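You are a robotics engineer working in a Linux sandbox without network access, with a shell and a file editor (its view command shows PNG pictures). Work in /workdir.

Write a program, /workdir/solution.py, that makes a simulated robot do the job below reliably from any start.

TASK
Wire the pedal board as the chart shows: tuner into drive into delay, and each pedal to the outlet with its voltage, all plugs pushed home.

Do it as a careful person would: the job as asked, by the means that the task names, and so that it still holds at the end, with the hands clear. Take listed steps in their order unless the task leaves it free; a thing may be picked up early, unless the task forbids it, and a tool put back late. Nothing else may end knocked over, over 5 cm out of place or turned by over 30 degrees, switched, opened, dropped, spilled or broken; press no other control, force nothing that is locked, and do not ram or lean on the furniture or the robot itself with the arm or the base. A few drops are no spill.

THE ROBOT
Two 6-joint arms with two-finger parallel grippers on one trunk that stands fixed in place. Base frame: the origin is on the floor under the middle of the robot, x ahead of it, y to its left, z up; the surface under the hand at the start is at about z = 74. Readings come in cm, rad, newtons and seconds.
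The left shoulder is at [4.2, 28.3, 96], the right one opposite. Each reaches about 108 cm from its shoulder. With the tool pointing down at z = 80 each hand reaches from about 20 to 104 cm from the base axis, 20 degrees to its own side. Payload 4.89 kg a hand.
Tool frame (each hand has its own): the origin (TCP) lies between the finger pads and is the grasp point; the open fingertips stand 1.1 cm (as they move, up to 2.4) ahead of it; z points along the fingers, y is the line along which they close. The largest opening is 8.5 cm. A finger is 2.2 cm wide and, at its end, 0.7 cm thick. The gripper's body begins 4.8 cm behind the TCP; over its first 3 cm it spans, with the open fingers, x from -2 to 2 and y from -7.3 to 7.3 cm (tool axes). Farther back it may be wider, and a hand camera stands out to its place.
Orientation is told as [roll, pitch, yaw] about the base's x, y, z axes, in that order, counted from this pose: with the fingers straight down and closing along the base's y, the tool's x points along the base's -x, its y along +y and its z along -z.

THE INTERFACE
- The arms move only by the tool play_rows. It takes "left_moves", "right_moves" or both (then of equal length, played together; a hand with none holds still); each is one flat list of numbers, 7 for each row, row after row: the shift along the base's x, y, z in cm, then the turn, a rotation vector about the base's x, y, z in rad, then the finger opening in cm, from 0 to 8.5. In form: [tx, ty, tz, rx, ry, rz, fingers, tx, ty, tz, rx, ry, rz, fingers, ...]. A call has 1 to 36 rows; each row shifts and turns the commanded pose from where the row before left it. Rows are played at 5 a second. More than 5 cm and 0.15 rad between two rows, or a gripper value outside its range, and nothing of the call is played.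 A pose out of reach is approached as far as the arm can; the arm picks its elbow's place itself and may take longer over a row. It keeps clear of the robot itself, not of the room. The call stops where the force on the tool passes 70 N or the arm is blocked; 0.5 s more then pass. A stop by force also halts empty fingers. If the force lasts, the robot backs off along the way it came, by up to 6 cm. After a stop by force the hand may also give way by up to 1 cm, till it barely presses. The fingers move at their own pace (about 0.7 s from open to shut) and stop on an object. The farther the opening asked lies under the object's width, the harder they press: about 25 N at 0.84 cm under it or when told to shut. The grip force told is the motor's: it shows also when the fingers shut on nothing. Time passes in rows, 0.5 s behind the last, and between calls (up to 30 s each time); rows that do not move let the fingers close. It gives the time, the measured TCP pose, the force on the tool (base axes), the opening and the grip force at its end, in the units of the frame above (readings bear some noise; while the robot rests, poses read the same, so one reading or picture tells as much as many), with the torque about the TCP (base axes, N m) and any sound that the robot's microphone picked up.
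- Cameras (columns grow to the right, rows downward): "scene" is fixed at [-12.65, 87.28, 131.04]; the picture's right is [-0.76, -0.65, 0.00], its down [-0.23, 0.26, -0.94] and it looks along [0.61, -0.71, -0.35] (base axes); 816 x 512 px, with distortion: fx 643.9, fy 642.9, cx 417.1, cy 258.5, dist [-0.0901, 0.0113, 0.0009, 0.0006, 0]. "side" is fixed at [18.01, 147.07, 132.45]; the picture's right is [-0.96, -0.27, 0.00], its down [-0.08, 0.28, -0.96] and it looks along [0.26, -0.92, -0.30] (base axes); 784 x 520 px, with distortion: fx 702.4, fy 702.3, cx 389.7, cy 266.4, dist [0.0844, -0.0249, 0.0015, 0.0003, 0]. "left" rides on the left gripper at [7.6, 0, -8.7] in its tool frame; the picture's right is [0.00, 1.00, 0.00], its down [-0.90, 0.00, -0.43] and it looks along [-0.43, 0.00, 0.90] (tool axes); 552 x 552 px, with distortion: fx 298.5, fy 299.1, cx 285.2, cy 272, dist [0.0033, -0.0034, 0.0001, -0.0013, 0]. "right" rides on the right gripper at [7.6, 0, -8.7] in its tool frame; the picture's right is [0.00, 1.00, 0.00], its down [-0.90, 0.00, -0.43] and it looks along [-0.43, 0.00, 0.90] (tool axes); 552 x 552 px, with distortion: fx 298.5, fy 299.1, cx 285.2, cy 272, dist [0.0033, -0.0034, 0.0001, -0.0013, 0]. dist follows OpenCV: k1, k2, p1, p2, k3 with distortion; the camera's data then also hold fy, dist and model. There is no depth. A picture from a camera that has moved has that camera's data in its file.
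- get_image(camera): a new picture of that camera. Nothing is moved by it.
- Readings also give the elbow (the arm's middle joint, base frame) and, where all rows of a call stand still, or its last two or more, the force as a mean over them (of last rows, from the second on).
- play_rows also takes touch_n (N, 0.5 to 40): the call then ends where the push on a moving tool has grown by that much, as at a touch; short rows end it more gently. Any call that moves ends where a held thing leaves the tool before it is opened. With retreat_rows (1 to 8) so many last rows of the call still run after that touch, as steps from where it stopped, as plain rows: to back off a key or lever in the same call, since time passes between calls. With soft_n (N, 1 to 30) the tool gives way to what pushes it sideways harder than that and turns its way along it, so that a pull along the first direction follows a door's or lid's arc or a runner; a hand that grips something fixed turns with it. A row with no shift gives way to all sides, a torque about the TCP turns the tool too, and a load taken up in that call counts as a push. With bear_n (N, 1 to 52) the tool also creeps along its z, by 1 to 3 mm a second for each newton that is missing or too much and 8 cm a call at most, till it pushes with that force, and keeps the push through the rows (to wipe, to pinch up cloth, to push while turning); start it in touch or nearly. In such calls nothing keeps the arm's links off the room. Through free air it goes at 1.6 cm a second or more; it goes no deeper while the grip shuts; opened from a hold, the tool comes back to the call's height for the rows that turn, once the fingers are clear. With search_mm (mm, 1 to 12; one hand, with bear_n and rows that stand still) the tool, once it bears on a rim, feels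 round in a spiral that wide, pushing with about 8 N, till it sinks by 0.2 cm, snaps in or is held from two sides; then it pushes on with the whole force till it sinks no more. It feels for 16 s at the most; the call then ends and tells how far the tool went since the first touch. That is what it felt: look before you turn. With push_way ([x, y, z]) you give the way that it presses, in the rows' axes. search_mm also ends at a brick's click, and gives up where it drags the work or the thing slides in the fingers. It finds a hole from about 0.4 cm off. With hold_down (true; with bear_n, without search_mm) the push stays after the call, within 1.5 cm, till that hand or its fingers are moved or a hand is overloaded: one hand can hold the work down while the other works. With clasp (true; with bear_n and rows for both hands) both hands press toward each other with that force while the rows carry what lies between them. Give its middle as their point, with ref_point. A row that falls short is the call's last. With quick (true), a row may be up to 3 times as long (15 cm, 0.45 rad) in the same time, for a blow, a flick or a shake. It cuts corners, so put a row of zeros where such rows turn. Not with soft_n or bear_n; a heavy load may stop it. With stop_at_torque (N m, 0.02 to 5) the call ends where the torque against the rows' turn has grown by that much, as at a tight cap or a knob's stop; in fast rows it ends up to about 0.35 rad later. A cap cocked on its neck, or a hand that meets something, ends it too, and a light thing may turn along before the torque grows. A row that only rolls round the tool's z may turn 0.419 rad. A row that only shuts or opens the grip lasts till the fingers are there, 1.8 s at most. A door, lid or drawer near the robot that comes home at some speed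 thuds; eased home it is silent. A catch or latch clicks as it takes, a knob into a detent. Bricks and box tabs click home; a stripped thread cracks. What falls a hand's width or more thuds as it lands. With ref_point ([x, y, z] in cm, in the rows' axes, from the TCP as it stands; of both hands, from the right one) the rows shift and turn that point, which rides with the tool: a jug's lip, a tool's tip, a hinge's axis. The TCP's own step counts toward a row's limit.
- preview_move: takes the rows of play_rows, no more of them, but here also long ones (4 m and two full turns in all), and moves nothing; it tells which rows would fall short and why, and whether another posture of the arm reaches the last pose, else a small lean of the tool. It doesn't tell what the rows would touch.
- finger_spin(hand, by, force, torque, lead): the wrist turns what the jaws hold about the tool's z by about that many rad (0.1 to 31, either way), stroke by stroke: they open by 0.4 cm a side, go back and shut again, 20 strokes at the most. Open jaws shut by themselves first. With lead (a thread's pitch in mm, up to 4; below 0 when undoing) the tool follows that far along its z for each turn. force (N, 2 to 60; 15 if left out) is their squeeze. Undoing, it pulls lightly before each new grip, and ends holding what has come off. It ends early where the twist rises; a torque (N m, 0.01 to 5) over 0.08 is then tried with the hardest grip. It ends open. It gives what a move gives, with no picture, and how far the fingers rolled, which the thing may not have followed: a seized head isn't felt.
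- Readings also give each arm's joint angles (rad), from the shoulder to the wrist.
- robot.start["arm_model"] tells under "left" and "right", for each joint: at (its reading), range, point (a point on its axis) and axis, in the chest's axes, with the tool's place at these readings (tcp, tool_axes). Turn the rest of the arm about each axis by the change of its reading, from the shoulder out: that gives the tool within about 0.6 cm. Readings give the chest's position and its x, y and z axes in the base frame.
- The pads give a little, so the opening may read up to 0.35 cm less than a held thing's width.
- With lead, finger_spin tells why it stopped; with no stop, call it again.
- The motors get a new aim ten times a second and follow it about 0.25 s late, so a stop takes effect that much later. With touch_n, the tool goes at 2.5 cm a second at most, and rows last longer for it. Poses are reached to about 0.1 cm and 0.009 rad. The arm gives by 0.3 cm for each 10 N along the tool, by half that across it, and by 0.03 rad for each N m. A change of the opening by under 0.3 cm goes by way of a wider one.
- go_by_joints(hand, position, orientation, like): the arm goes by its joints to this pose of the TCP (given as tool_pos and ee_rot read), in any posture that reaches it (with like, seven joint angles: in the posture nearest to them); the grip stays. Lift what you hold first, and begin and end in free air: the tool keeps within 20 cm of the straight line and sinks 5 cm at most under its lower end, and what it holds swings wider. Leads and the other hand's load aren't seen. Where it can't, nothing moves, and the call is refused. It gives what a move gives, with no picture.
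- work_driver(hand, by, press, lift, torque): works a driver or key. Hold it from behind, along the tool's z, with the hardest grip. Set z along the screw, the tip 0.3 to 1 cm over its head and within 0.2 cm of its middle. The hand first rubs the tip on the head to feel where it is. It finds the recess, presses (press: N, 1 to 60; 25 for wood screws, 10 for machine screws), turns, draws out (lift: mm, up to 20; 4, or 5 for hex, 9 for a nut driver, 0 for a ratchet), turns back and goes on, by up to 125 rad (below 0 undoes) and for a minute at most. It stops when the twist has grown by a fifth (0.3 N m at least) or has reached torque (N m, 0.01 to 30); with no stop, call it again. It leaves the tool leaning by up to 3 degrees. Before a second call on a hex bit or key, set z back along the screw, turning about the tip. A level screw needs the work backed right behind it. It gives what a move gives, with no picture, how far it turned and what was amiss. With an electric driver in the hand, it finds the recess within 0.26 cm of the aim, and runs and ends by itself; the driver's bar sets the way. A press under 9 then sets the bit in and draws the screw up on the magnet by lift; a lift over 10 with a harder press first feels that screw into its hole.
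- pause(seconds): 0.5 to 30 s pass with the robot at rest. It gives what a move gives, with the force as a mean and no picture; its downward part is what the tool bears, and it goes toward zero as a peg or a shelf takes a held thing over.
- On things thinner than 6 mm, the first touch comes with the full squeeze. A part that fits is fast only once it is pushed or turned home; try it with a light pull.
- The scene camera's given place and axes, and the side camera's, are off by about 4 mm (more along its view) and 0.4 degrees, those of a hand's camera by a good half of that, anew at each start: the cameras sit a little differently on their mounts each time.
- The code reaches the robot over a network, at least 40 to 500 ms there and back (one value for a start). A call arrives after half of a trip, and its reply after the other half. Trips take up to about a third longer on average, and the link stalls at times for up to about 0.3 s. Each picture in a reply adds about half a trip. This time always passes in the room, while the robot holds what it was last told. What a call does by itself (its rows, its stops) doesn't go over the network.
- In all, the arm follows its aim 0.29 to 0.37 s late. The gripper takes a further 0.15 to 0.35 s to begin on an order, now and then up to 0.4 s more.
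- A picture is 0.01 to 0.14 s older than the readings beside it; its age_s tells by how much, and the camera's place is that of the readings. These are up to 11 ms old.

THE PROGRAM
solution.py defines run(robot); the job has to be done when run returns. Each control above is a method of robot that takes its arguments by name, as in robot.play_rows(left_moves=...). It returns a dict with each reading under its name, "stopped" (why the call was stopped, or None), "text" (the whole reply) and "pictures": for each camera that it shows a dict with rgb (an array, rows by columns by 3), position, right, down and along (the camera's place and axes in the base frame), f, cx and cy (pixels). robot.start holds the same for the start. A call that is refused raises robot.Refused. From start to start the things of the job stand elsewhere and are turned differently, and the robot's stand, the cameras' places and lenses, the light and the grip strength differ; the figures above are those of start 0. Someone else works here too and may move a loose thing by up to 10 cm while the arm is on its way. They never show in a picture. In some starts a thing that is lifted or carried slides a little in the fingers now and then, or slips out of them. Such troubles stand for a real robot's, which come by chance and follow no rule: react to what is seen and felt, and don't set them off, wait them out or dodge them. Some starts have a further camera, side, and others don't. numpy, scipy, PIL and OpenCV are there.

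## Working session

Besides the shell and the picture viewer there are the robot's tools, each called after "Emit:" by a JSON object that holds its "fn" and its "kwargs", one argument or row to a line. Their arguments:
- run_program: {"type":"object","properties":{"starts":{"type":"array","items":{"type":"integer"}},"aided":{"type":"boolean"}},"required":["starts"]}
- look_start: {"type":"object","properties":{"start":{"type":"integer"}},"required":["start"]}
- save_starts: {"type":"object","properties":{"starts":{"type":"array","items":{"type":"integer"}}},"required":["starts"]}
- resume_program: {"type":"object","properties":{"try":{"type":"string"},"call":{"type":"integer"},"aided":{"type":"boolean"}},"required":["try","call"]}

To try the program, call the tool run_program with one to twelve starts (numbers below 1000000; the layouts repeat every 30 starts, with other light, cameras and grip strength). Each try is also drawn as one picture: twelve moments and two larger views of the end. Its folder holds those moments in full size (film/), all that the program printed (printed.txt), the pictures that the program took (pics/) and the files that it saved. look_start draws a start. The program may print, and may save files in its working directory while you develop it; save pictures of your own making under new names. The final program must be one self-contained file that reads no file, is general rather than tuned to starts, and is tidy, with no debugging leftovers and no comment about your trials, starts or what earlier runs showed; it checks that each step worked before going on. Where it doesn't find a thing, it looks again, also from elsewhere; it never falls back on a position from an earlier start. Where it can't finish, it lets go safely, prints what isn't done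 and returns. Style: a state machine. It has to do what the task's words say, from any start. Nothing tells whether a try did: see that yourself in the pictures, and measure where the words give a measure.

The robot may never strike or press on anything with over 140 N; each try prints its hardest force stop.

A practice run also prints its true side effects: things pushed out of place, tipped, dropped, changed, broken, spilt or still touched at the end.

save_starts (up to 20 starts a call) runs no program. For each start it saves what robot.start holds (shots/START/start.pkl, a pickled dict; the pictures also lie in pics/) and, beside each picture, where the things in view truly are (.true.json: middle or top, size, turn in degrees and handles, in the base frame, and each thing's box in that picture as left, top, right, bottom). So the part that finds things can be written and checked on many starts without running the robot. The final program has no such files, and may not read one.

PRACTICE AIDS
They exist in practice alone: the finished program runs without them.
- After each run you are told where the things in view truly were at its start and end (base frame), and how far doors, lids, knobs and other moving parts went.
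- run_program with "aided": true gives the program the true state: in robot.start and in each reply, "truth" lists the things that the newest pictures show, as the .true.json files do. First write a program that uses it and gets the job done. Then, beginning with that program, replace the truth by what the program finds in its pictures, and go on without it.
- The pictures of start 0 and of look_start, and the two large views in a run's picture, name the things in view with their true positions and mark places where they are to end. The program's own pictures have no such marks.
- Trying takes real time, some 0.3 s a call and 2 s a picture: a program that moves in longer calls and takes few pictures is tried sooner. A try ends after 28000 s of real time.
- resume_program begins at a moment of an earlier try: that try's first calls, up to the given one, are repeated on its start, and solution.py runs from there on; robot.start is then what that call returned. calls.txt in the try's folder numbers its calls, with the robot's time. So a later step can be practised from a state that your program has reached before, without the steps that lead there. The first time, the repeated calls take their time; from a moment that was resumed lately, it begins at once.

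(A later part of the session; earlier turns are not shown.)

```bash
cd /workdir; cat dev/parts/d_job.py
```

```text
# ---------------------------------------------------------------------------------------------
# The job
# ---------------------------------------------------------------------------------------------

SURVEY_HEIGHT, INSPECT_HEIGHT, CARRY_HEIGHT = 28.0, 13.0, 8.0     # of the TCP, over the table
LEASH = 27.0              # the farthest that a loose plug is taken from its lead's seated end
SNAG_FORCE = 7.0          # a pull that ends a move with a plug in the fingers
# Laying a hanging power lead down: the hand's distance from the other plug's place, its height and its pitch.
LAYING = ((-4, 51, -0.8), (-4, 43, -0.8), (10, 38, -0.6), (22, 28, -0.4), (34.5, CARRY_HEIGHT, 0.0))
PARTS_OF_A_SLIDE = np.linspace(0.125, 1, 8)
MAX_TRIES, MAX_TOWS, MAX_PRESSES, MAX_DOUBTS = 24, 4, 2, 2
SUSPECT_GAP = 0.04        # a plug that seems to stand out by more is pressed once more
HOME_GAP = 0.1            # a pressed plug that stands out by less is home
# Where the sockets are looked for from: the hand, its distance from them, and its height.
SOCKET_LOOKOUTS = (("left", 9, 12), ("right", 9, 12), ("left", 6, 12), ("right", 13, 13))
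# Where the table is surveyed from: ahead of the sockets, outward of the lead, and higher than usual.
LOOKOUTS = ((-15, 0, 0), (-15, 18, 0), (-21, -4, 5), (-15, -18, 0), (-10, 34, 2), (-10, -34, 2), (-9, 8, -3))


@dataclass
class Choice:
    """The plug to handle next and its socket. `sure` is 1 or more where no other look is needed;
    `offset` is how far to the side of its sockets a wholly loose lead lies."""
    plug: Plug
    socket: str
    sure: float = 1.0
    table: Table = None
    cable: np.ndarray = None
    partner: Plug = None
    offset: float = 0.0

    @property
    def merit(self):
        return min(self.sure, 1.0) - self.offset / 15


class Wiring:
    """The state machine: every state does one step, checks it, and returns the next state.

    Once:           find_board -> find_sockets -> measure_sockets
    For each plug:  choose -> inspect -> grasp -> lay_out (a loose power lead) -> carry -> insert -> release
    If need be:     pluck, uncover, tow (a hemmed-in plug), put_back, unplug (a snag),
                    set_down (a poor grip), verify, press (no snap)
    At the end:     check -> finish
    """

    def __init__(self, robot):
        self.arms = Arms(robot)
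        self.board = None
        self.hand = "left"
        self.socket_lookouts = iter(SOCKET_LOOKOUTS)
        self.filled = {}          # socket: the colour of the plug that is home in it
        self.tries, self.doubts = Counter(), Counter()                                            # for each lead
        self.plucks, self.tows, self.presses, self.rechecks = (Counter() for _ in range(4))       # for each socket
        self.tugged = set()       # sockets whose cable may have been pulled
        self.centres = {}         # lead: where along the board it was last seen
        self.mistakes = []        # places where a closer look showed no plug
        self.lead = self.survey = self.choice = None
        self.drop = None          # how far the held plug's axis is under the TCP
        self.seat = None          # how far it is off that place: ahead, up, and its slope
        self.felt = False         # whether the fingers found a plug in the socket last pressed

    def run(self):
        state = self.find_board
        while state:
            try:
                state = state()
            except self.arms.robot.Refused as refusal:
                print(f"A move was refused in {state.__name__}: {refusal}")
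                state = None if state == self.finish else self.finish

    # States: finding the board -----------------------------------------------------------------

    def find_board(self):
        """Look down with both hands for the coloured pedals."""
        for ahead, across, height in ((60, 20, 30), (50, 16, 38), (68, 30, 34)):
            self.arms.move({hand: [Pose(np.array([ahead, SIDE[hand] * across, TABLE_GUESS + height]))]
                            for hand in HANDS}, dict.fromkeys(HANDS, OPEN))
            self.board = spot_board([self.arms.look(hand) for hand in HANDS])
            if self.board:
                return self.find_sockets
        print("The pedal board was not found.")
        return self.finish

    def find_sockets(self):
        """Look at the pedals' faces for the row of sockets."""
        for hand, distance, height in self.socket_lookouts:
            self.bring(hand, Pose(self.board.place(-distance, SIDE[hand] * 13, height), self.board.yaw, -0.7))
            board = match_sockets(self.arms.look(hand), self.board)
            if board:
                self.board = board
                return self.measure_sockets
        print("The sockets were not found.")
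        return self.finish

    def measure_sockets(self):
        """View the sockets from several sides, to place them and the hand cameras exactly."""
        shots, given = [], self.arms.mounts
        for across in (13, 9):
            for hand in sorted(HANDS, key=lambda hand: hand != self.hand):
                for distance, height, yaw, pitch in ((9, 12, 0, -0.7), (1, 10.5, 0.8, -0.4), (1, 10.5, -0.8, -0.4),
                                                     (1, 10.5, 0, 0)):
                    yaw += self.board.yaw
                    position = self.board.place(0, SIDE[hand] * across, height) - distance * heading(yaw)
                    self.bring(hand, Pose(position, yaw, pitch))
                    shots.append((hand, self.arms.look(hand)))
            board, mounts, good = calibrate(shots, self.board, given)
            if min(good.values()) >= 3:
                self.board, self.arms.mounts = board, mounts
                return self.choose
        return self.find_sockets

    # States: one plug --------------------------------------------------------------------------

    def choose(self):
        """Survey the table for the next plug of the first lead that isn't done."""
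        self.lead = self.next_lead()
        if self.lead is None or self.arms.popped:
            return self.check
        self.tries[self.lead] += 1
        if self.lead[0] == "black" and self.seated() and self.tows[self.empty(self.lead)[0]] >= MAX_TOWS:
            return self.unplug
        self.choice = self.search(thorough=self.tries[self.lead] % 3 == 0)
        if self.choice:
            return self.inspect if self.choice.plug.score else self.tow
        print(f"No plug was found for {' and '.join(self.empty(self.lead))}.")
        self.tries[self.lead] += MAX_TRIES // 3
        self.mistakes = []
        return self.choose

    def inspect(self):
        """Look at the chosen plug from close by: is it there, and does it lie free?"""
        plug, socket = self.choice.plug, self.choice.socket
        yaw = plug.yaw if abs(plug.yaw) < WRIST_TURN else wrap(plug.yaw + np.pi)
        close = self.look_closely(self.best_hand(plug, socket), [*plug.at(plug.shape.grip + 2)[:2], yaw])
        mark = plug.at(plug.shape.mark)
        near = [seen for seen in close.loose[plug.colour] if np.linalg.norm(seen.at(plug.shape.mark) - mark) < 2.5]
        seen = min(near, key=lambda seen: plug.distance(seen.at(plug.shape.mark)) - 4 * seen.score, default=None)
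        if seen is None:
            self.mistakes.append(mark)
            return self.choose
        if seen.score > 0.75 and close.is_free(seen):
            self.choice.plug = seen
            return self.grasp
        if (seen.score > 0.75 and seen.shape is JACK and self.plucks[socket] <= self.tows[socket]
                and close.is_free(seen, thin=False)):
            self.choice.plug = seen
            return self.pluck
        if seen.score > 0.68 and self.tows[socket] >= MAX_TOWS and close.can_grip(seen):
            self.tows[socket] -= 2
            self.choice.plug = seen
            return self.grasp
        return self.tow if self.tows[socket] % 3 == 2 else self.uncover

    def pluck(self):
        """Pick a jack off the thin cables around it, with the fingertips just above those."""
        arms, plug = self.arms, self.choice.plug
        self.plucks[self.choice.socket] += 1
        if self.lower(plug.grip(), plug.shape.opening, 2 * BARREL.cable_radius + 0.1):
            arms.grip(self.hand, 0)
            if self.holds_plug():
                return self.set_down
        self.let_go(plug.shape.opening)
        return self.choose

    def uncover(self):
        """If another loose lead lies across the plug, take it by its cable and move it off."""
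        survey, plug = self.choice.table, self.choice.plug
        other, cable = survey.crosser(plug)
        hold = other and self.find_hold(other, cable, np.argmin(plug.distance(cable)))
        if hold is None:
            return self.tow
        self.tows[self.choice.socket] += 1
        room, moves = survey.room(other, cable, plug), self.slides(survey, hold)
        moves = moves[moves[:, 2] == 0]
        line = np.vstack([[other.at(along)[:2] for along in np.arange(other.shape.pin, other.shape.tail, -TRACE_STEP)],
                          cable[:, :2]])
        arc = TRACE_STEP * np.abs(np.arange(len(line)) - nearest(line, hold))
        lines = np.concatenate([line + share[:, None] * moves[:, None, :2]
                                for share in (np.maximum(1 - arc / 25, 0.3), np.ones(len(line)))], axis=1)
        off_cable = spatial.KDTree(self.choice.cable[:18, :2]).query(lines)[0].min(axis=1)
        merit = (3 * np.minimum(plug.distance(lines).min(axis=1), 3.0) + np.minimum(off_cable, 2.0)
                 + 2 * np.minimum(survey.clearance(room, hold + moves, CABLE_OPENING), 0)
                 + 0.5 * self.spot_merit(survey, room, other.shape, other.towed(hold, moves)[0])
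                 - 0.1 * np.linalg.norm(moves, axis=1))
        self.drag(hold, hold + moves[np.argmax(merit)], 1.8)
        return self.choose

    def tow(self):
        """Take a hemmed-in plug by its cable and slide it to a free place; the farther, the more often this failed."""
        survey, plug, cable = self.choice.table, self.choice.plug, self.choice.cable[:int(22 / TRACE_STEP)]
        self.tows[self.choice.socket] += 1
        hold = self.find_hold(plug, cable, 0)
        if hold is None:
            return self.choose
        room, moves = survey.room(plug, cable), self.slides(survey, hold)
        strain = self.strain(hold + moves, plug.shape.cable - 5 - TRACE_STEP * nearest(cable, hold))
        moves = moves[strain <= strain[~moves.any(axis=1)]]
        spots = [self.spot_merit(survey, room, plug.shape, grips) - self.strain(grips, LEASH)
                 for grips in plug.towed(hold, moves)]
        ploughed = sum(np.minimum(survey.clearance(room, hold + part * moves, 0.4), 0) for part in PARTS_OF_A_SLIDE)
        cost = max(0.16 - 0.06 * self.tows[self.choice.socket], -0.1)
        merit = (np.min(spots, axis=0) + 6 * ploughed
                 - cost * np.linalg.norm(moves[:, :2], axis=1) - 1.5 * np.abs(moves[:, 2]))
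        self.drag(hold, hold + moves[np.argmax(merit)], 0.25)
        return self.choose

    def grasp(self):
        """Close the fingers on the plug's body; their opening tells whether they have it."""
        plug = self.choice.plug
        if self.lower(plug.grip(), plug.shape.opening, 0.12):
            self.arms.grip(self.hand, 0)
            if self.holds_plug():
                self.drop = self.arms.position(self.hand)[2] - plug.front[2]
                return self.lay_out if plug.shape is BARREL and not self.seated() else self.carry
        self.let_go(plug.shape.opening)
        return self.choose

    def lay_out(self):
        """Lift a lead by the held plug until it hangs clear, and lay it straight over the other cables."""
        choice, start = self.choice, self.arms.aims[self.hand].at_height(self.board.table + CARRY_HEIGHT)
        _, choice.socket, landing, laying = max(map(self.plan_laying, self.lead[1:]), key=lambda plan: plan[0])
        choice.partner = landing
        ahead, across = self.board.local(start.position)
        top = Pose(self.board.place(np.clip(ahead, -18, -12), across, LAYING[0][1]), self.board.yaw, LAYING[0][2])
        return self.carry if self.convey([start, top, *laying]) else self.put_back

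    def carry(self):
        """Bring the plug in line with its socket, and see how it sits in the fingers."""
        arms, hand, shape = self.arms, self.hand, self.choice.plug.shape
        path = [arms.aims[hand].at_height(self.board.table + CARRY_HEIGHT)]
        ahead, across = self.board.local(path[0].position)
        if ahead > -6 and abs(across) > PLATE_HALF_WIDTH - 2:
            path.append(path[0].shifted((-9 - ahead) * heading(self.board.yaw)))
        doubtful = self.seated() and self.choice.sure < 1 and shape is BARREL
        self.doubts[self.lead] += bool(doubtful)
        ready = self.reach(hand, self.choice.socket) > 0.7 and not (doubtful and self.doubts[self.lead] <= MAX_DOUBTS)
        if ready:
            back = 10.5 if shape is BARREL else 14.5
            path.append(Pose(self.board.place(-back, SOCKETS[self.choice.socket], CARRY_HEIGHT), self.board.yaw))
        if not self.convey(path):
            return self.put_back
        if not (ready and self.holds_plug()):
            return self.set_down
        front = arms.position(hand) - shape.grip * heading(self.board.yaw) - self.drop * UP
        self.seat = find_held(arms.look(hand), front, self.board.yaw, shape)
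        return self.set_down if self.seat is None else self.insert

    def insert(self):
        """Feel for the hole with the tip, then push the plug home."""
        arms, hand, shape = self.arms, self.hand, self.choice.plug.shape
        arms.snapped, self.presses[self.choice.socket] = False, 0
        _, up, slope = self.seat
        tip = up + slope * (shape.pin - shape.grip)
        way = [self.at_socket(-1.3, tip).at_height(self.board.table + CARRY_HEIGHT)]
        for offset in (0.0, 0.3, -0.3, 0.6, -0.6):
            if not arms.move({hand: way + [self.at_socket(-1.3 if offset == 0 else -0.5, tip + offset)]}, step=2.0):
                break
            arms.move({hand: [self.at_socket(0.5, tip + offset)]}, step=0.4, rest=2)
            if not self.holds_plug():
                break
            if self.push() < 9:
                self.push_home(up + offset)
                if arms.snapped or self.depth() > 0.6 * shape.pin:
                    return self.release
            way = [self.at_socket(-0.6, tip + offset)]
        self.withdraw()
        return self.set_down

    def release(self):
        """Let go of the plug in its socket; it is home if it snapped in."""
        arms, hand, socket = self.arms, self.hand, self.choice.socket
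        eased = arms.aims[hand].position + (0.1 + (arms.position(hand) - arms.aims[hand].position)
                                            @ heading(self.board.yaw)) * heading(self.board.yaw)
        arms.move({hand: [Pose(eased, self.board.yaw)]})
< truncated lines 278-380 >

    def next_lead(self):
        """The first lead that isn't done; None if there is none, or if that one was given up."""
        lead = next((lead for lead in CHART if self.empty(lead)), None)
        return lead if self.tries[lead] < MAX_TRIES else None

    def empty(self, lead):
        return [name for name in lead[1:] if name not in self.filled]

    def seated(self):
        """The socket of the present lead that holds its plug, if any."""
        return next((name for name in self.lead[1:] if name in self.filled), None)

    def reopen(self, socket):
        """No longer count the plug in a socket as home, and choose it."""
        plug = Plug(self.filled.pop(socket), self.board.socket(socket), self.board.yaw)
        return Choice(plug, socket, table=self.survey)

    def middle(self):
        """The place along the board between the present lead's sockets."""
        return np.mean([SOCKETS[name] for name in self.lead[1:]])

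    def search(self, thorough):
        """Survey from one lookout after another until the next plug is sure. The best choice, or None."""
        centre, outward = self.centres.get(self.lead, self.middle()), np.sign(self.middle())
        lookouts = [(ahead, centre + outward * aside, higher) for ahead, aside, higher in LOOKOUTS]
        best, visited = None, []
        while lookouts and not (best and (best.sure >= 1 or len(visited) >= 4 and not thorough)):
            ahead, across, higher = lookouts.pop(0)
            visited.append((ahead, across))
            hand = self.hand if SIDE[self.hand] * across > -8 else other_hand(self.hand)
            place = self.board.place(np.clip(ahead, -22, -4), np.clip(across, -42, 42), SURVEY_HEIGHT + higher)
            self.bring(hand, Pose(place, self.board.yaw))
            self.survey = Table(self.arms.look(hand), self.board, self.filled, self.mistakes)
            choice = self.second_plug(self.survey) if self.seated() else self.first_plug(self.survey)
            if choice and (not best or choice.merit > best.merit):
                best, self.centres[self.lead] = choice, across
                ahead, across = self.board.local(choice.plug.front)
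                if choice.plug.score and np.linalg.norm(np.array(visited) - [ahead - 9, across], axis=1).min() > 7:
                    lookouts.insert(0, (ahead - 9, across, 0))
        return best

    def first_plug(self, table):
        """Of the nearest lead, the plug that is easier to take and need not cross over the other."""
        def across(plug):
            return self.board.local(plug.front)[1]

        def ease(pair, end):
            spread = (SOCKETS[sockets[end]] - across(pair[1 - end])) * (1, -1)[end]
            weight = 0.2 if colour == "black" else 1.0
            return weight * np.clip(spread, -15, 15) + 12 * table.is_free(pair[end]) - 6 * self.tows[sockets[end]]

        def choice(pair):
            end = max((end for end in (0, 1) if pair[end].score), key=lambda end: ease(pair, end))
            sure = np.interp(min(plug.score for plug in pair), [0.0, 0.65], [0.3, 1.0])
            offset = abs(np.mean([across(plug) for plug in pair]) - self.middle())
            return Choice(pair[end], sockets[end], sure, table, table.cable(pair[end], 22), pair[1 - end], offset)

        colour, *sockets = self.lead
        return max(map(choice, table.leads(colour)), key=lambda choice: choice.merit, default=None)

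    def second_plug(self, table):
        """The loose plug of the lead whose other plug is home."""
        spare = sum(lead[0] == self.lead[0] and len(self.empty(lead)) == 2 for lead in CHART)
        plug, cable, sure = table.partner(self.seated(), spare)
        return Choice(plug, self.empty(self.lead)[0], sure, table, cable)

    def plan_laying(self, socket):
        """How best to lay out the held lead for this socket: the merit, the socket, the other plug, the path."""
        board, table, plug = self.board, self.choice.table, self.choice.plug
        side = np.sign(self.middle() - SOCKETS[socket])
        room = table.room(plug, table.cable(plug, plug.shape.cable), partner=self.choice.partner)
        plans = []
        for ahead, away in lattice(np.arange(-24.0, -8), np.arange(18.0, 35)):
            across = SOCKETS[socket] + side * away
            path = [Pose(board.place(ahead, across - side * back, height), board.yaw, pitch)
                    for back, height, pitch in LAYING]
            strip = board.place(ahead, across + side * np.arange(-3.0, 8)[:, None], 0.0)
            slack = min(self.arms.slack(self.hand, pose) for pose in path)
            towards_idle_hand = max(-SIDE[self.hand] * board.local(pose.position)[1] for pose in path)
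            merit = (min(table.grid.read(room, strip).min(), 4.5) + 0.04 * away - 0.15 * max(-20 - ahead, 0)
                     - 0.5 * max(np.hypot(away, ahead + 4) - 34, 0) - max(1 - slack, towards_idle_hand - 24, 0)
                     - 9 * (self.reach(self.hand, socket) < 0.7))
            landing = Plug(plug.colour, board.place(ahead, across, plug.shape.radius), board.yaw + side * np.pi / 2)
            plans.append((merit, socket, landing, path))
        return max(plans, key=lambda plan: plan[0])

    def find_hold(self, plug, cable, wanted):
        """A free place on a cable near its point `wanted`, checked from close by; or None."""
        survey, known = self.choice.table, self.choice.plug
        order = np.argsort(np.abs(np.arange(2, len(cable)) - wanted), kind="stable") + 2
        hold = survey.hold(plug.colour, cable[order], survey.room(plug, cable, known))
        if hold is None:
            return None
        lookout = [*(hold[:2] + 4 * heading(hold[2])[:2]), hold[2]]
        close = self.look_closely(self.handier(self.over(lookout, INSPECT_HEIGHT)), lookout)
        cable = close.centred(plug.colour, cable)
        return close.hold(plug.colour, cable[order], close.room(plug, cable, known))

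    def handier(self, pose):
        """The hand for a pose: the one in use, unless the other reaches it much better."""
        slacks = {hand: self.arms.slack(hand, pose) for hand in HANDS}
        return max(HANDS, key=lambda hand: slacks[hand] + 8 * (hand == self.hand and slacks[hand] > 4))

    def reach(self, hand, socket):
        """How much farther the arm could stretch when it puts a plug into this socket."""
        return min(self.arms.slack(hand, Pose(self.board.place(ahead, SOCKETS[socket], height)))
                   for ahead, height in ((-0.8, SOCKET_HEIGHT + 2), (-2.0, CARRY_HEIGHT)))

    def best_hand(self, plug, socket):
        """The hand that reaches both a plug and its socket best."""
        def merit(hand):
            to_plug = self.arms.slack(hand, self.over(plug.grip(), CARRY_HEIGHT))
            slack = min(to_plug, self.reach(hand, socket))
            return slack + 6 * (hand == self.hand and slack > 4) - 50 * (to_plug < 0.7)

        return max(HANDS, key=merit)

    def spot_merit(self, table, room, shape, grips):
        """How good a place each of `grips` is for a plug: free, in reach, and facing ahead."""
        behind = np.column_stack([laid_out(np.array([[shape.tail - shape.grip - 2, 0]]), grips)[:, 0], grips[:, 2]])
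        merit = 3 * np.minimum(table.clearance(room, grips, shape.opening, shape), 1.2)
        merit += np.clip(table.clearance(room, behind, 0.0), -1, 0.5)
        merit -= 2 * np.maximum(np.abs(grips[:, 2]) - 1.6, 0)
        merit -= np.maximum(5 - TABLE_FRONT - self.board.local(grips)[0], 0)
        merit -= [9 * (self.arms.slack(self.hand, self.over(grip, CARRY_HEIGHT)) < 1.5) for grip in grips]
        return merit

    def strain(self, places, length):
        """By how much places lie farther than `length` from the present lead's seated plug."""
        if not self.seated():
            return np.zeros(len(places))
        tail = self.board.socket(self.seated()) + SHAPES[self.lead[0]].tail * heading(self.board.yaw)
        return np.maximum(np.linalg.norm(places[:, :2] - tail[:2], axis=1) - length, 0)

    def slides(self, table, hold):
        """The shifts and turns that the hand can make along the table from `hold`."""
        moves = lattice(np.arange(-12.0, 13), np.arange(-12.0, 13), np.arange(-3, 4) * 0.35)
        possible = np.abs(hold[2] + moves[:, 2]) < WRIST_TURN
        for part in PARTS_OF_A_SLIDE:
            possible &= table.hand_fits(hold + part * moves)
        possible &= [self.arms.slack(self.hand, self.over(hold + move, FINGER_LENGTH)) > 1 for move in moves]
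        return moves[possible | ~moves.any(axis=1)]

    # Moving ------------------------------------------------------------------------------------

    def over(self, pose, height):
        """The hand over a place (x, y, yaw), with its TCP at a height over the table."""
        return Pose(np.array([pose[0], pose[1], self.board.table + height]), pose[2])

    def park(self, hand):
        return Pose(self.board.place(-20, SIDE[hand] * 44, SURVEY_HEIGHT), self.board.yaw)

    def bring(self, hand, pose):
        """Take an open hand to a pose, and the other one out of its way."""
        idle, self.hand = other_hand(hand), hand
        paths = {hand: [pose]}
        if np.linalg.norm(self.arms.position(idle) - self.park(idle).position) > 4:
            paths[idle] = [self.park(idle)]
        if not self.arms.move(paths, {hand: OPEN}) and idle in paths:
            self.arms.move({idle: paths[idle]})
            self.arms.move({hand: [pose]})

    def look_closely(self, hand, pose):
        self.bring(hand, self.over(pose, INSPECT_HEIGHT))
        return Table(self.arms.look(hand), self.board, self.filled)

    def lower(self, pose, opening, height):
        """Go down until the fingertips are at a height over the table. True unless they are blocked."""
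        arms, hand, goal = self.arms, self.hand, self.over(pose, FINGER_LENGTH + height)
        return (arms.move({hand: [self.over(pose, CARRY_HEIGHT + 1)] * 3}, {hand: opening})
                and (arms.move({hand: [goal]}, step=0.5, rest=2, touch_n=10)
                     or arms.position(hand)[2] - self.board.table - FINGER_LENGTH < max(height, 0) + 0.25))

    def drag(self, hold, goal, height):
        """Pinch a cable at `hold` and take it to `goal`, with the fingertips at a height over the table."""
        if self.lower(hold, CABLE_OPENING, -0.15) and 0.12 < self.arms.grip(self.hand, 0) < 1.0:
            path = [self.over(pose, FINGER_LENGTH + height) for pose in (hold, goal)]
            if not self.arms.move({self.hand: path + [self.over(goal, FINGER_LENGTH + 0.25)]}, step=0.5, touch_n=6):
                self.tugged.add(self.seated())
        self.let_go(CABLE_OPENING + 0.9)

    def convey(self, path):
        """Move with a plug in the fingers. True unless its lead snags or it slips out."""
        arms, hand = self.arms, self.hand
        arrived = arms.move({hand: path}, step=2.0, rest=1, touch_n=SNAG_FORCE)
        pull = np.linalg.norm(arms.force(hand))
        if pull > SNAG_FORCE / 2 or not arrived:
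            self.tugged.add(self.seated())
        return arrived and pull < SNAG_FORCE and arms.width(hand) > 0.12

    def lay_down(self, grip):
        """Take the held plug to a place (x, y, yaw) on the table. True unless it is stopped on the way."""
        if not self.convey([self.over(grip, CARRY_HEIGHT), self.over(grip, FINGER_LENGTH + 2)]):
            return False
        self.arms.move({self.hand: [self.over(grip, FINGER_LENGTH + 0.15)]}, step=0.5, touch_n=10)
        return True

    def grip_in_socket(self):
        """Close the fingers on the chosen plug where it sticks in its socket. True if they find it."""
        arms, plug, socket = self.arms, self.choice.plug, self.choice.socket
        self.seat, self.drop, arms.snapped = np.zeros(3), FINGER_LENGTH - plug.shape.radius, False
        self.bring(max(HANDS, key=lambda hand: self.reach(hand, socket)), self.over(plug.grip(), INSPECT_HEIGHT))
        return (self.lower(plug.grip(), plug.shape.opening, SOCKET_HEIGHT - plug.shape.radius)
                and arms.grip(self.hand, 0) > 2 * plug.shape.radius - 0.2)

    def let_go(self, opening):
        self.arms.grip(self.hand, opening)
        aim = self.arms.aims[self.hand]
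        self.arms.move({self.hand: [aim.at_height(max(aim.position[2], self.board.table + CARRY_HEIGHT + 2))]}, step=2.5)
        self.mistakes = []

    def holds_plug(self):
        return -0.2 < self.arms.width(self.hand) - 2 * self.choice.plug.shape.radius < 0.14

    def at_socket(self, depth, up):
        """The hand's pose with the tip `depth` inside the socket, for a plug that sits `up` high."""
        shape = self.choice.plug.shape
        along = depth - shape.pin + shape.grip - self.seat[0]
        return Pose(self.board.socket(self.choice.socket) + along * heading(self.board.yaw) + (self.drop - up) * UP,
                    self.board.yaw)

    def depth(self):
        return (self.arms.position(self.hand) - self.at_socket(0.0, 0.0).position) @ heading(self.board.yaw)

    def push(self):
        return -self.arms.force(self.hand) @ heading(self.board.yaw)

    def push_home(self, up):
        """Push until the plug snaps in or the force is well over what that takes."""
        arms, hand = self.arms, self.hand
        arms.move({hand: [self.at_socket(self.choice.plug.shape.pin + 0.7, up)]}, step=0.35, rest=2, touch_n=22)
        for _ in range(4):
            if arms.snapped or self.push() > 25:
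                break
            arms.move({hand: [arms.aims[hand].shifted(0.3 * heading(self.board.yaw))]}, rest=2)

    def withdraw(self):
        """Draw the held plug straight back until its tip is clear of the socket."""
        aim = self.arms.aims[self.hand]
        self.arms.move({self.hand: [aim.shifted((-1.5 - max(self.depth(), 0) - self.push() / STIFFNESS)
                                                * heading(self.board.yaw))]}, step=0.6)

    def gaps(self, sockets, limit):
        """How far the plug in each of these sockets stands out, or None; over `limit`, it is looked at twice."""
        colours = {name: lead[0] for lead in CHART for name in lead[1:]}
        gaps = dict.fromkeys(sockets)
        for ahead, aside in ((-1.0, 4.0), (-4.0, -1.0)):
            waiting = sorted((name for name in gaps if gaps[name] is None or gaps[name] > limit), key=SOCKETS.get)
            while waiting:
                across = SOCKETS[waiting[0]] + aside
                pose = Pose(self.board.place(ahead, across, INSPECT_HEIGHT - 1), self.board.yaw)
                self.bring(self.handier(pose), pose)
                view = self.arms.look(self.hand)
                while waiting and SOCKETS[waiting[0]] < across + 7:
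                    name = waiting.pop(0)
                    both = gaps[name], find_gap(view, self.board, name, colours[name])
                    gaps[name] = min((gap for gap in both if gap is not None), default=None)
        return gaps


def run(robot):
    Wiring(robot).run()
```

```bash
cd /workdir; sed -n 270,385p dev/parts/d_job.py; cat dev/parts/b_seat.py
```

```text
        return self.set_down

    def release(self):
        """Let go of the plug in its socket; it is home if it snapped in."""
        arms, hand, socket = self.arms, self.hand, self.choice.socket
        eased = arms.aims[hand].position + (0.1 + (arms.position(hand) - arms.aims[hand].position)
                                            @ heading(self.board.yaw)) * heading(self.board.yaw)
        arms.move({hand: [Pose(eased, self.board.yaw)]})
        self.let_go(self.choice.plug.shape.opening + 0.1)
        if not arms.snapped:
            return self.verify
        self.filled[socket] = self.choice.plug.colour
        if self.choice.partner:
            self.centres[self.lead] = (SOCKETS[socket] + self.board.local(self.choice.partner.front)[1]) / 2
        print(f"{socket}: home")
        return self.choose

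    def verify(self):
        """Look at a plug that gave no snap. It is home once it was pressed and shows no gap."""
        plug, socket = self.choice.plug, self.choice.socket
        gap = self.gaps([socket], HOME_GAP)[socket]
        if self.presses[socket] and (self.felt if gap is None else gap < HOME_GAP):
            self.filled[socket] = plug.colour
            print(f"{socket}: home")
            return self.choose
        if self.presses[socket] and gap is None or self.tries[self.lead] >= MAX_TRIES:
            return self.choose
        plug.front = self.board.socket(socket) - max(gap or 0.0, 0.0) * heading(self.board.yaw)
        plug.yaw = self.board.yaw
        return self.press

    def press(self):
        """Grip a plug anew in its socket and push it home; if that keeps failing, take it out."""
        socket = self.choice.socket
        self.presses[socket] += 1
        self.tries[self.lead] += 1
        self.felt = self.grip_in_socket()
        if self.felt and self.presses[socket] > MAX_PRESSES and self.holds_plug():
            self.withdraw()
            return self.set_down
        if self.felt:
            self.push_home(0.0)
        return self.release

    def unplug(self):
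        """Take the seated plug of a tangled power lead out again, to lay the lead out anew."""
        socket = self.seated()
        for name in self.lead[1:]:
            self.tows[name] = self.presses[name] = 0
        self.choice = self.reopen(socket)
        if not (self.grip_in_socket() and self.holds_plug()):
            return self.release
        self.withdraw()
        return self.lay_out

    def put_back(self):
        """A move with a plug was stopped: unless the plug has slipped out, return it to where it lay."""
        plug = self.choice.plug
        if self.arms.grip(self.hand, 0) > 0.12:
            self.tows[self.choice.socket] = MAX_TOWS
            ahead, across = self.board.local(plug.grip())
            self.lay_down([*self.board.place(min(ahead, -8), across, 0)[:2], plug.yaw])
        self.let_go(plug.shape.opening + 0.4)
        return self.choose

    def set_down(self):
        """Lay the held plug on a free place in front of its socket, to be gripped anew."""
        table, plug, socket = self.choice.table, self.choice.plug, self.choice.socket
        spots = lattice(np.arange(-22.0, -7), SOCKETS[socket] + np.arange(-24.0, 25), [0.0])
        places = self.board.place(spots[:, :1], spots[:, 1:2], 0.0)
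        grips = np.column_stack([places[:, :2], np.full(len(places), self.board.yaw)])
        inserter = max(HANDS, key=lambda hand: self.reach(hand, socket))
        room = table.room(plug, table.cable(plug, 15))
        merit = (self.spot_merit(table, room, plug.shape, grips) - self.strain(grips, LEASH)
                 - 0.08 * np.hypot(spots[:, 0] + 11, spots[:, 1] - SOCKETS[socket])
                 - [9 * (self.arms.slack(inserter, self.over(grip, CARRY_HEIGHT)) < 2) for grip in grips])
        grip = grips[np.argmax(merit)]
        if not (self.convey([self.arms.aims[self.hand].at_height(self.board.table + CARRY_HEIGHT)])
                and self.lay_down(grip)):
            return self.put_back
        self.let_go(plug.shape.opening + 0.4)
        self.centres[self.lead] = (SOCKETS[socket] + self.board.local(grip)[1]) / 2
        return self.choose

    # States: the end ---------------------------------------------------------------------------

    def check(self):
        """Look at all seated plugs once more, and go back to any that may be out or not home."""
        self.arms.popped = False
        gaps = self.gaps(self.filled, np.inf)
        for socket in sorted(gaps, key=lambda socket: gaps[socket] is not None):
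            suspect = gaps[socket] is None or gaps[socket] > SUSPECT_GAP or socket in self.tugged
            if suspect and self.rechecks[socket] < MAX_PRESSES:
                self.rechecks[socket] += 1
                self.tugged.discard(socket)
                self.presses[socket] = 0
                self.lead = next(lead for lead in CHART if socket in lead)
                self.choice = self.reopen(socket)
                return self.verify
        return self.choose if self.next_lead() else self.finish

    def finish(self):
        """Let go of whatever is held, move both hands clear, and tell what isn't done."""
        if self.board:
            if 0.12 < self.arms.width(self.hand) and self.arms.openings[self.hand] == 0:
                self.let_go(2.2)
            self.arms.move({hand: [self.park(hand)] for hand in HANDS}, dict.fromkeys(HANDS, OPEN))
        missing = [name for lead in CHART for name in self.empty(lead)]
        print("Not done: no plug is home in " + ", ".join(missing) + "." if missing else "All ten plugs are home.")

    # Choosing ----------------------------------------------------------------------------------

    def next_lead(self):
        """The first lead that isn't done; None if there is none, or if that one was given up."""
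        lead = next((lead for lead in CHART if self.empty(lead)), None)
        return lead if self.tries[lead] < MAX_TRIES else None


# ---------------------------------------------------------------------------------------------
# Plugs in the fingers and in the sockets
# ---------------------------------------------------------------------------------------------

def outline(shape):
    """A plug's front and rear edge as seen from behind and above: their points and normals."""
    def rim(along, radius, angles, normal):
        points = np.column_stack([np.full(len(angles), along), radius * np.sin(angles), radius * np.cos(angles)])
        return points, np.tile(normal, (len(angles), 1))

    spread = np.linspace(-0.8, 0.8, 7)
    if shape is BARREL:
        return (rim(0.0, shape.radius, spread, [0.7, 0, 0.7]),
                rim(0.06 - shape.body, shape.radius, np.array([-2.1, -1.95, 1.95, 2.1]), [-0.9, 0, -0.4]))
    dome = np.column_stack([0.64 * np.cos(spread), np.sin(spread), 0.77 * np.cos(spread)])
    return (([shape.pin - shape.pin_radius, 0, 0] + shape.pin_radius * dome, dome),
            rim(0.15 - shape.body, shape.boot_radius, spread, [0.9, 0, 0.4]))


def find_edge(view, front, yaw, edge, span):
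    """How far ahead of its expected place an edge of a plug shows, within `span`; and its contrast."""
    points, normals = edge
    warm = np.log(cv2.GaussianBlur(view.rgb[..., :2].mean(axis=2).astype(np.float32), (0, 0), 0.8) + 20)
    shifts = lattice(np.arange(*span, 0.03), [-0.06, 0.0, 0.06], [0.0])
    inner, outer = (view.sample(front + (shifts[:, None] + points + side * normals) @ turn(yaw).as_matrix().T,
                                warm, cv2.INTER_LINEAR) for side in (-0.13, 0.01))
    contrast = np.mean(outer - inner, axis=1)
    best = np.argmax(contrast / (1 + 0.6 * np.abs(shifts[:, 0])))
    return shifts[best, 0], contrast[best]


def find_held(view, front, yaw, shape):
    """How far a held plug is off its expected place: ahead, up, and its slope. None if far off."""
    shifts, effects = [], []
    for edge in outline(shape):
        shift, contrast = find_edge(view, front, yaw, edge, (-1.5, 1.5))
        ray = front + turn(yaw).apply(edge[0].mean(axis=0)) - view.position
        run = ray @ heading(yaw) / -ray[2]
        if contrast > 0.12:
            shifts.append(shift)
            effects.append([1.0, run, run * (edge[0][:, 0].mean() - shape.grip)])
    if not shifts or np.max(np.abs(shifts)) > 1.3:
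        return None
    if np.max(np.abs(shifts)) < 0.2:
        return np.zeros(3)
    effects, spread = np.array(effects), np.diag([0.3, 0.25, 0.05]) ** 2
    return spread @ effects.T @ np.linalg.solve(effects @ spread @ effects.T + 0.08 ** 2 * np.eye(len(shifts)), shifts)


def find_gap(view, board, name, colour):
    """How far the plug in a socket stands out from home, or None if no plug shows there."""
    shape = SHAPES[colour]
    shift, contrast = find_edge(view, board.socket(name), board.yaw, outline(shape)[1], (-shape.pin, 0.3))
    grid = Grid(board.socket(name), board.yaw, (-9, -1), (-3, 3), 0.08)
    rgb = view.sample(grid.points)
    shade = shades_of(rgb, np.percentile(rgb.reshape(-1, 3), 70, axis=0))[colour]
    mark = np.array([[*(board.socket(name) + (shift + shape.mark) * heading(board.yaw))[:2], board.yaw]])
    present = grid.read(shade, laid_out(patch((-0.6, 0.1), (0.0, 0.25)), mark)).mean() > 0.4
    return -shift if present and contrast > 0.1 else None
```

```bash
cd /workdir; cat dev/parts/c_arms.py; cat dev/x_dev.py; cat dev/tr.sh; cat dev/pics.py; ls runs | tail -20
```

```text
# ---------------------------------------------------------------------------------------------
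# The arms
# ---------------------------------------------------------------------------------------------

@dataclass
class Pose:
    position: np.ndarray
    yaw: float = 0.0
    pitch: float = 0.0

    def shifted(self, shift):
        return Pose(self.position + shift, self.yaw, self.pitch)

    def at_height(self, z):
        return self.shifted((z - self.position[2]) * UP)


class Arms:
    """Moves the hands through poses, and keeps track of what they were last told."""

    def __init__(self, robot):
        self.robot, self.reading = robot, robot.start
        self.mounts = {hand: View.given_mount(robot.start["pictures"][hand], self.position(hand))
                       for hand in HANDS}
        self.openings = {hand: min(self.width(hand), OPEN) for hand in HANDS}
        self.aims = {hand: self.pose(hand) for hand in HANDS}
        self.told_turns = {hand: self.rotation(hand) for hand in HANDS}
        self.astray = set()                     # hands that were stopped short of their aim
        self.snapped = self.popped = False      # the sounds of a plug going home and coming out
        chest = np.array(robot.start["chest position"])
        axes = np.array(robot.start["chest axes"])
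        self.bases = {hand: chest + robot.start["arm_model"][hand]["point"][0] @ axes for hand in HANDS}

    def position(self, hand):
        return np.array(self.reading[hand + "_tool_pos"], float)

    def rotation(self, hand):
        return Rotation.from_euler("xyz", self.reading[hand + "_ee_rot"])

    def pose(self, hand):
        _, pitch, yaw = self.reading[hand + "_ee_rot"]
        return Pose(self.position(hand), yaw, pitch)

    def width(self, hand):
        return self.reading[hand + "_gripper_width"]

    def force(self, hand):
        return np.array(self.reading.get(hand + "_mean force", self.reading[hand + "_force"]), float)

    def slack(self, hand, pose):
        """How much farther than `pose` the arm could stretch; below 0 it is out of reach."""
        tool = turn(pose.yaw, pose.pitch).apply(UP)
        wrist = pose.position + (WRIST_HEIGHT - WRIST_REACH) * tool - self.bases[hand]
        radial = np.sqrt(max(wrist[0] ** 2 + wrist[1] ** 2 - WRIST_OFFSET ** 2, 1.0))
        return ARM_LENGTH - np.hypot(radial - WRIST_REACH, wrist[2] + WRIST_REACH)

    def look(self, hand):
        reply = self.listen(self.robot.get_image(camera=hand))
        return View(reply["pictures"][hand], self.position(hand), self.mounts[hand])

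    def listen(self, reply):
        self.snapped |= "snap" in str(reply.get("heard"))
        self.popped |= "pop" in str(reply.get("heard"))
        return reply

    def move(self, paths, openings=None, step=4.5, rest=0, **options):
        """Take each hand in `paths` through its list of poses. True unless the move was stopped."""
        self.openings.update(openings or {})
        tracks = {hand: self.track(self.aims[hand], path, step) for hand, path in paths.items()}
        count = max(len(track) for track in tracks.values()) + rest
        tracks = {hand: track + track[-1:] * (count - len(track)) for hand, track in tracks.items()}
        for first in range(0, count, 36):
            parts = {hand: track[first:first + 36] for hand, track in tracks.items()}
            rows = {hand + "_moves": self.rows(hand, part) for hand, part in parts.items()}
            self.reading = self.listen(self.robot.play_rows(**rows, **options))
            stopped = self.reading["stopped"] is not None
            for hand, part in parts.items():
                self.take_note(hand, part[-1], stopped)
            if stopped:
                return False
        return True

    def grip(self, hand, opening):
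        self.move({hand: [self.aims[hand]]}, {hand: opening})
        return self.width(hand)

    @staticmethod
    def track(start, path, step):
        """Poses along a path, one for each row."""
        track = []
        for goal in path:
            shift, yaw, pitch = goal.position - start.position, goal.yaw - start.yaw, goal.pitch - start.pitch
            count = int(max(1, np.ceil(np.linalg.norm(shift) / step), np.ceil(np.hypot(yaw, pitch) / 0.13)))
            track += [Pose(start.position + part * shift, start.yaw + part * yaw, start.pitch + part * pitch)
                      for part in np.arange(1, count + 1) / count]
            start = goal
        return track

    def rows(self, hand, track):
        """The flat list of shifts, turns and openings that takes a hand along a track."""
        rows, position, rotation = [], self.aims[hand].position, self.told_turns[hand]
        for pose in track:
            twist = (turn(pose.yaw, pose.pitch) * rotation.inv()).as_rotvec()
            twist *= min(1.0, 0.149 / max(np.linalg.norm(twist), 1e-9))
            rows += [*(pose.position - position), *twist, self.openings[hand]]
            position, rotation = pose.position, Rotation.from_rotvec(twist) * rotation
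        return [float(value) for value in rows]

    def take_note(self, hand, goal, stopped):
        """Update the commanded pose: it is the goal, unless the hand shows that it is not."""
        miss = self.position(hand) - goal.position
        free = np.linalg.norm(self.force(hand)) < 2.5
        if stopped or (free and (hand in self.astray or np.linalg.norm(miss) > 0.5)):
            self.astray = self.astray | {hand} if stopped else self.astray - {hand}
            pose = self.pose(hand)
            if abs(pose.yaw - goal.yaw) > np.pi and abs(pose.yaw) > 2.5:
                pose.yaw = goal.yaw + wrap(pose.yaw - goal.yaw)
            self.aims[hand], self.told_turns[hand] = pose, self.rotation(hand)
            return
        self.aims[hand], self.told_turns[hand] = goal, turn(goal.yaw, goal.pitch)
        if free:
            self.aims[hand] = goal.shifted(0.25 * miss)
            twist = (self.rotation(hand) * self.told_turns[hand].inv()).as_rotvec()
            self.told_turns[hand] = Rotation.from_rotvec(0.25 * twist) * self.told_turns[hand]


# ---- development wrapper ----
class Spy:
    def __init__(s,r): s.r=r; s.start=r.start; s.log=[]; s.Refused=r.Refused; s.state=''; s.t=0; s.out=open('trace.txt','w')
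    def play_rows(s,**k):
        o=s.r.play_rows(**k); s.t=o['time_s']; s.log.append(dict({a:b for a,b in o.items() if a!='pictures'},state=s.state,args=k))
        hs=[h for h in HANDS if h+'_moves' in k]
        s.out.write(f"   {len(s.log)} "+' | '.join(f"{h[0]} {o[h+'_tool_pos']} {o[h+'_ee_rot'][2]:.2f} F{o.get(h+'_mean force',o[h+'_force'])} w{o[h+'_gripper_width']}" for h in hs)+f" {o.get('heard','')} {o['stopped'] or ''}\n"); s.out.flush()
        return o
    def get_image(s,**k):
        o=s.r.get_image(**k); s.n=getattr(s,'n',0)+1; c=k['camera']; pic=dict(o['pictures'][c]); pic['png']=cv2.imencode('.png',pic.pop('rgb'))[1]
        s.log.append(dict(o,pictures={c:pic},camera=c,state=s.state)); s.out.write(f"   {len(s.log)} pic {c} #{s.n} {o.get('heard','')}\n"); return o
def run(robot):
    import pickle,traceback
    robot=Spy(robot)
    if 'before' in globals(): before(robot)
    W=Wiring(robot); seq=[]
    if "sabotage" in globals(): sabotage(W,robot)
    def spied(name):
        f=getattr(W,name)
        def g():
            robot.state=name; c=W.choice
            info=f"{c.socket} {c.plug.colour} {np.round(c.plug.front[:2],1)} yaw {c.plug.yaw:.2f} sc {c.plug.score:.2f} sure {c.sure:.1f}" if c and name not in('choose','check','finish','unplug') else ''
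            if name=='carry' and c.partner and c.plug.colour=='black': info+=f' land {np.round(c.partner.front[:2],1)}'
            if name=='insert': info+=f" seat {np.round(W.seat,2)} drop {W.drop:.2f}"
            robot.out.write(f"{name} t={robot.t} {info}\n"); seq.append(name); return f()
        g.__name__=name; setattr(W,name,g)
    for n in 'find_board find_sockets measure_sockets choose inspect pluck uncover tow grasp lay_out put_back unplug carry insert release verify press set_down check finish'.split(): spied(n)
    if 'after' in globals(): after(W,robot)
    import builtins; P=builtins.print
    globals()['print']=lambda *a: (robot.out.write('## '+' '.join(map(str,a))+'\n'), None if str(a[0]).endswith(': home') else P(*a))
    try: W.run()
    except Exception: P(traceback.format_exc()[-900:])
    finally:
        P(robot.t,dict(Counter(n for n in seq if n in('pluck','uncover','tow','lay_out','put_back','unplug','verify','press','set_down'))))
        pickle.dump(robot.log,open('log.pkl','wb'))
        if W.board: pickle.dump((W.board.middle,W.board.yaw,W.arms.mounts),open('cal.pkl','wb'))
        robot.out.close()
#!/bin/bash
# compact trace: states with picture numbers
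awk '/^   /{ if($2=="pic") printf " %s", $4; else if($0~/stopped/) printf " STOP"; if($0~/snap/) printf " snap"; else if ($0~/thud|click|crack/) printf " SOUND"; next} /^carry.*land/{printf " | carry%s",substr($0,index($0," land")); next} /^(carry|release|grasp|lay_out|pluck|set_down|put_back)/{printf " | %s",$1; next} /^(insert)/{printf " | insert%s",substr($0,index($0," seat")); next} /^(uncover|tow)/{printf " | %s",$1; next} /^inspect/{$2="";printf " | %s",$0; next} /^choose/{printf "\n%s",$0; next} {printf " | %s",$0}END{print ""}' /workdir/runs/$1/trace.txt | sed 's/seat \[0. 0. 0.\] //'
# usage: pics.py run cols scale k1 k2 ...   (picture numbers as in trace.txt)
import sys; sys.path.insert(0,'/workdir/dev')
from lib import *
V,b=runviews(sys.argv[1]); ims=[]
for k in sys.argv[4:]:
    v=V[int(k)-1]; i=v['view'].rgb.copy(); cv2.putText(i,f"#{k} {v['state']} {v['hand']}",(5,545),0,0.7,(0,255,0),2); ims.append(i)
sheet(ims,int(sys.argv[2]),'/workdir/dev/m1.png',float(sys.argv[3]))
012_start24
012_start25
012_start26
012_start27
012_start28
012_start29
013_start21
013_start22
013_start23
013_start26
015_start26
016_start26
017_start100
017_start26
017_start51
017_start52
017_start53
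017_start55
017_start58
017_start98
```

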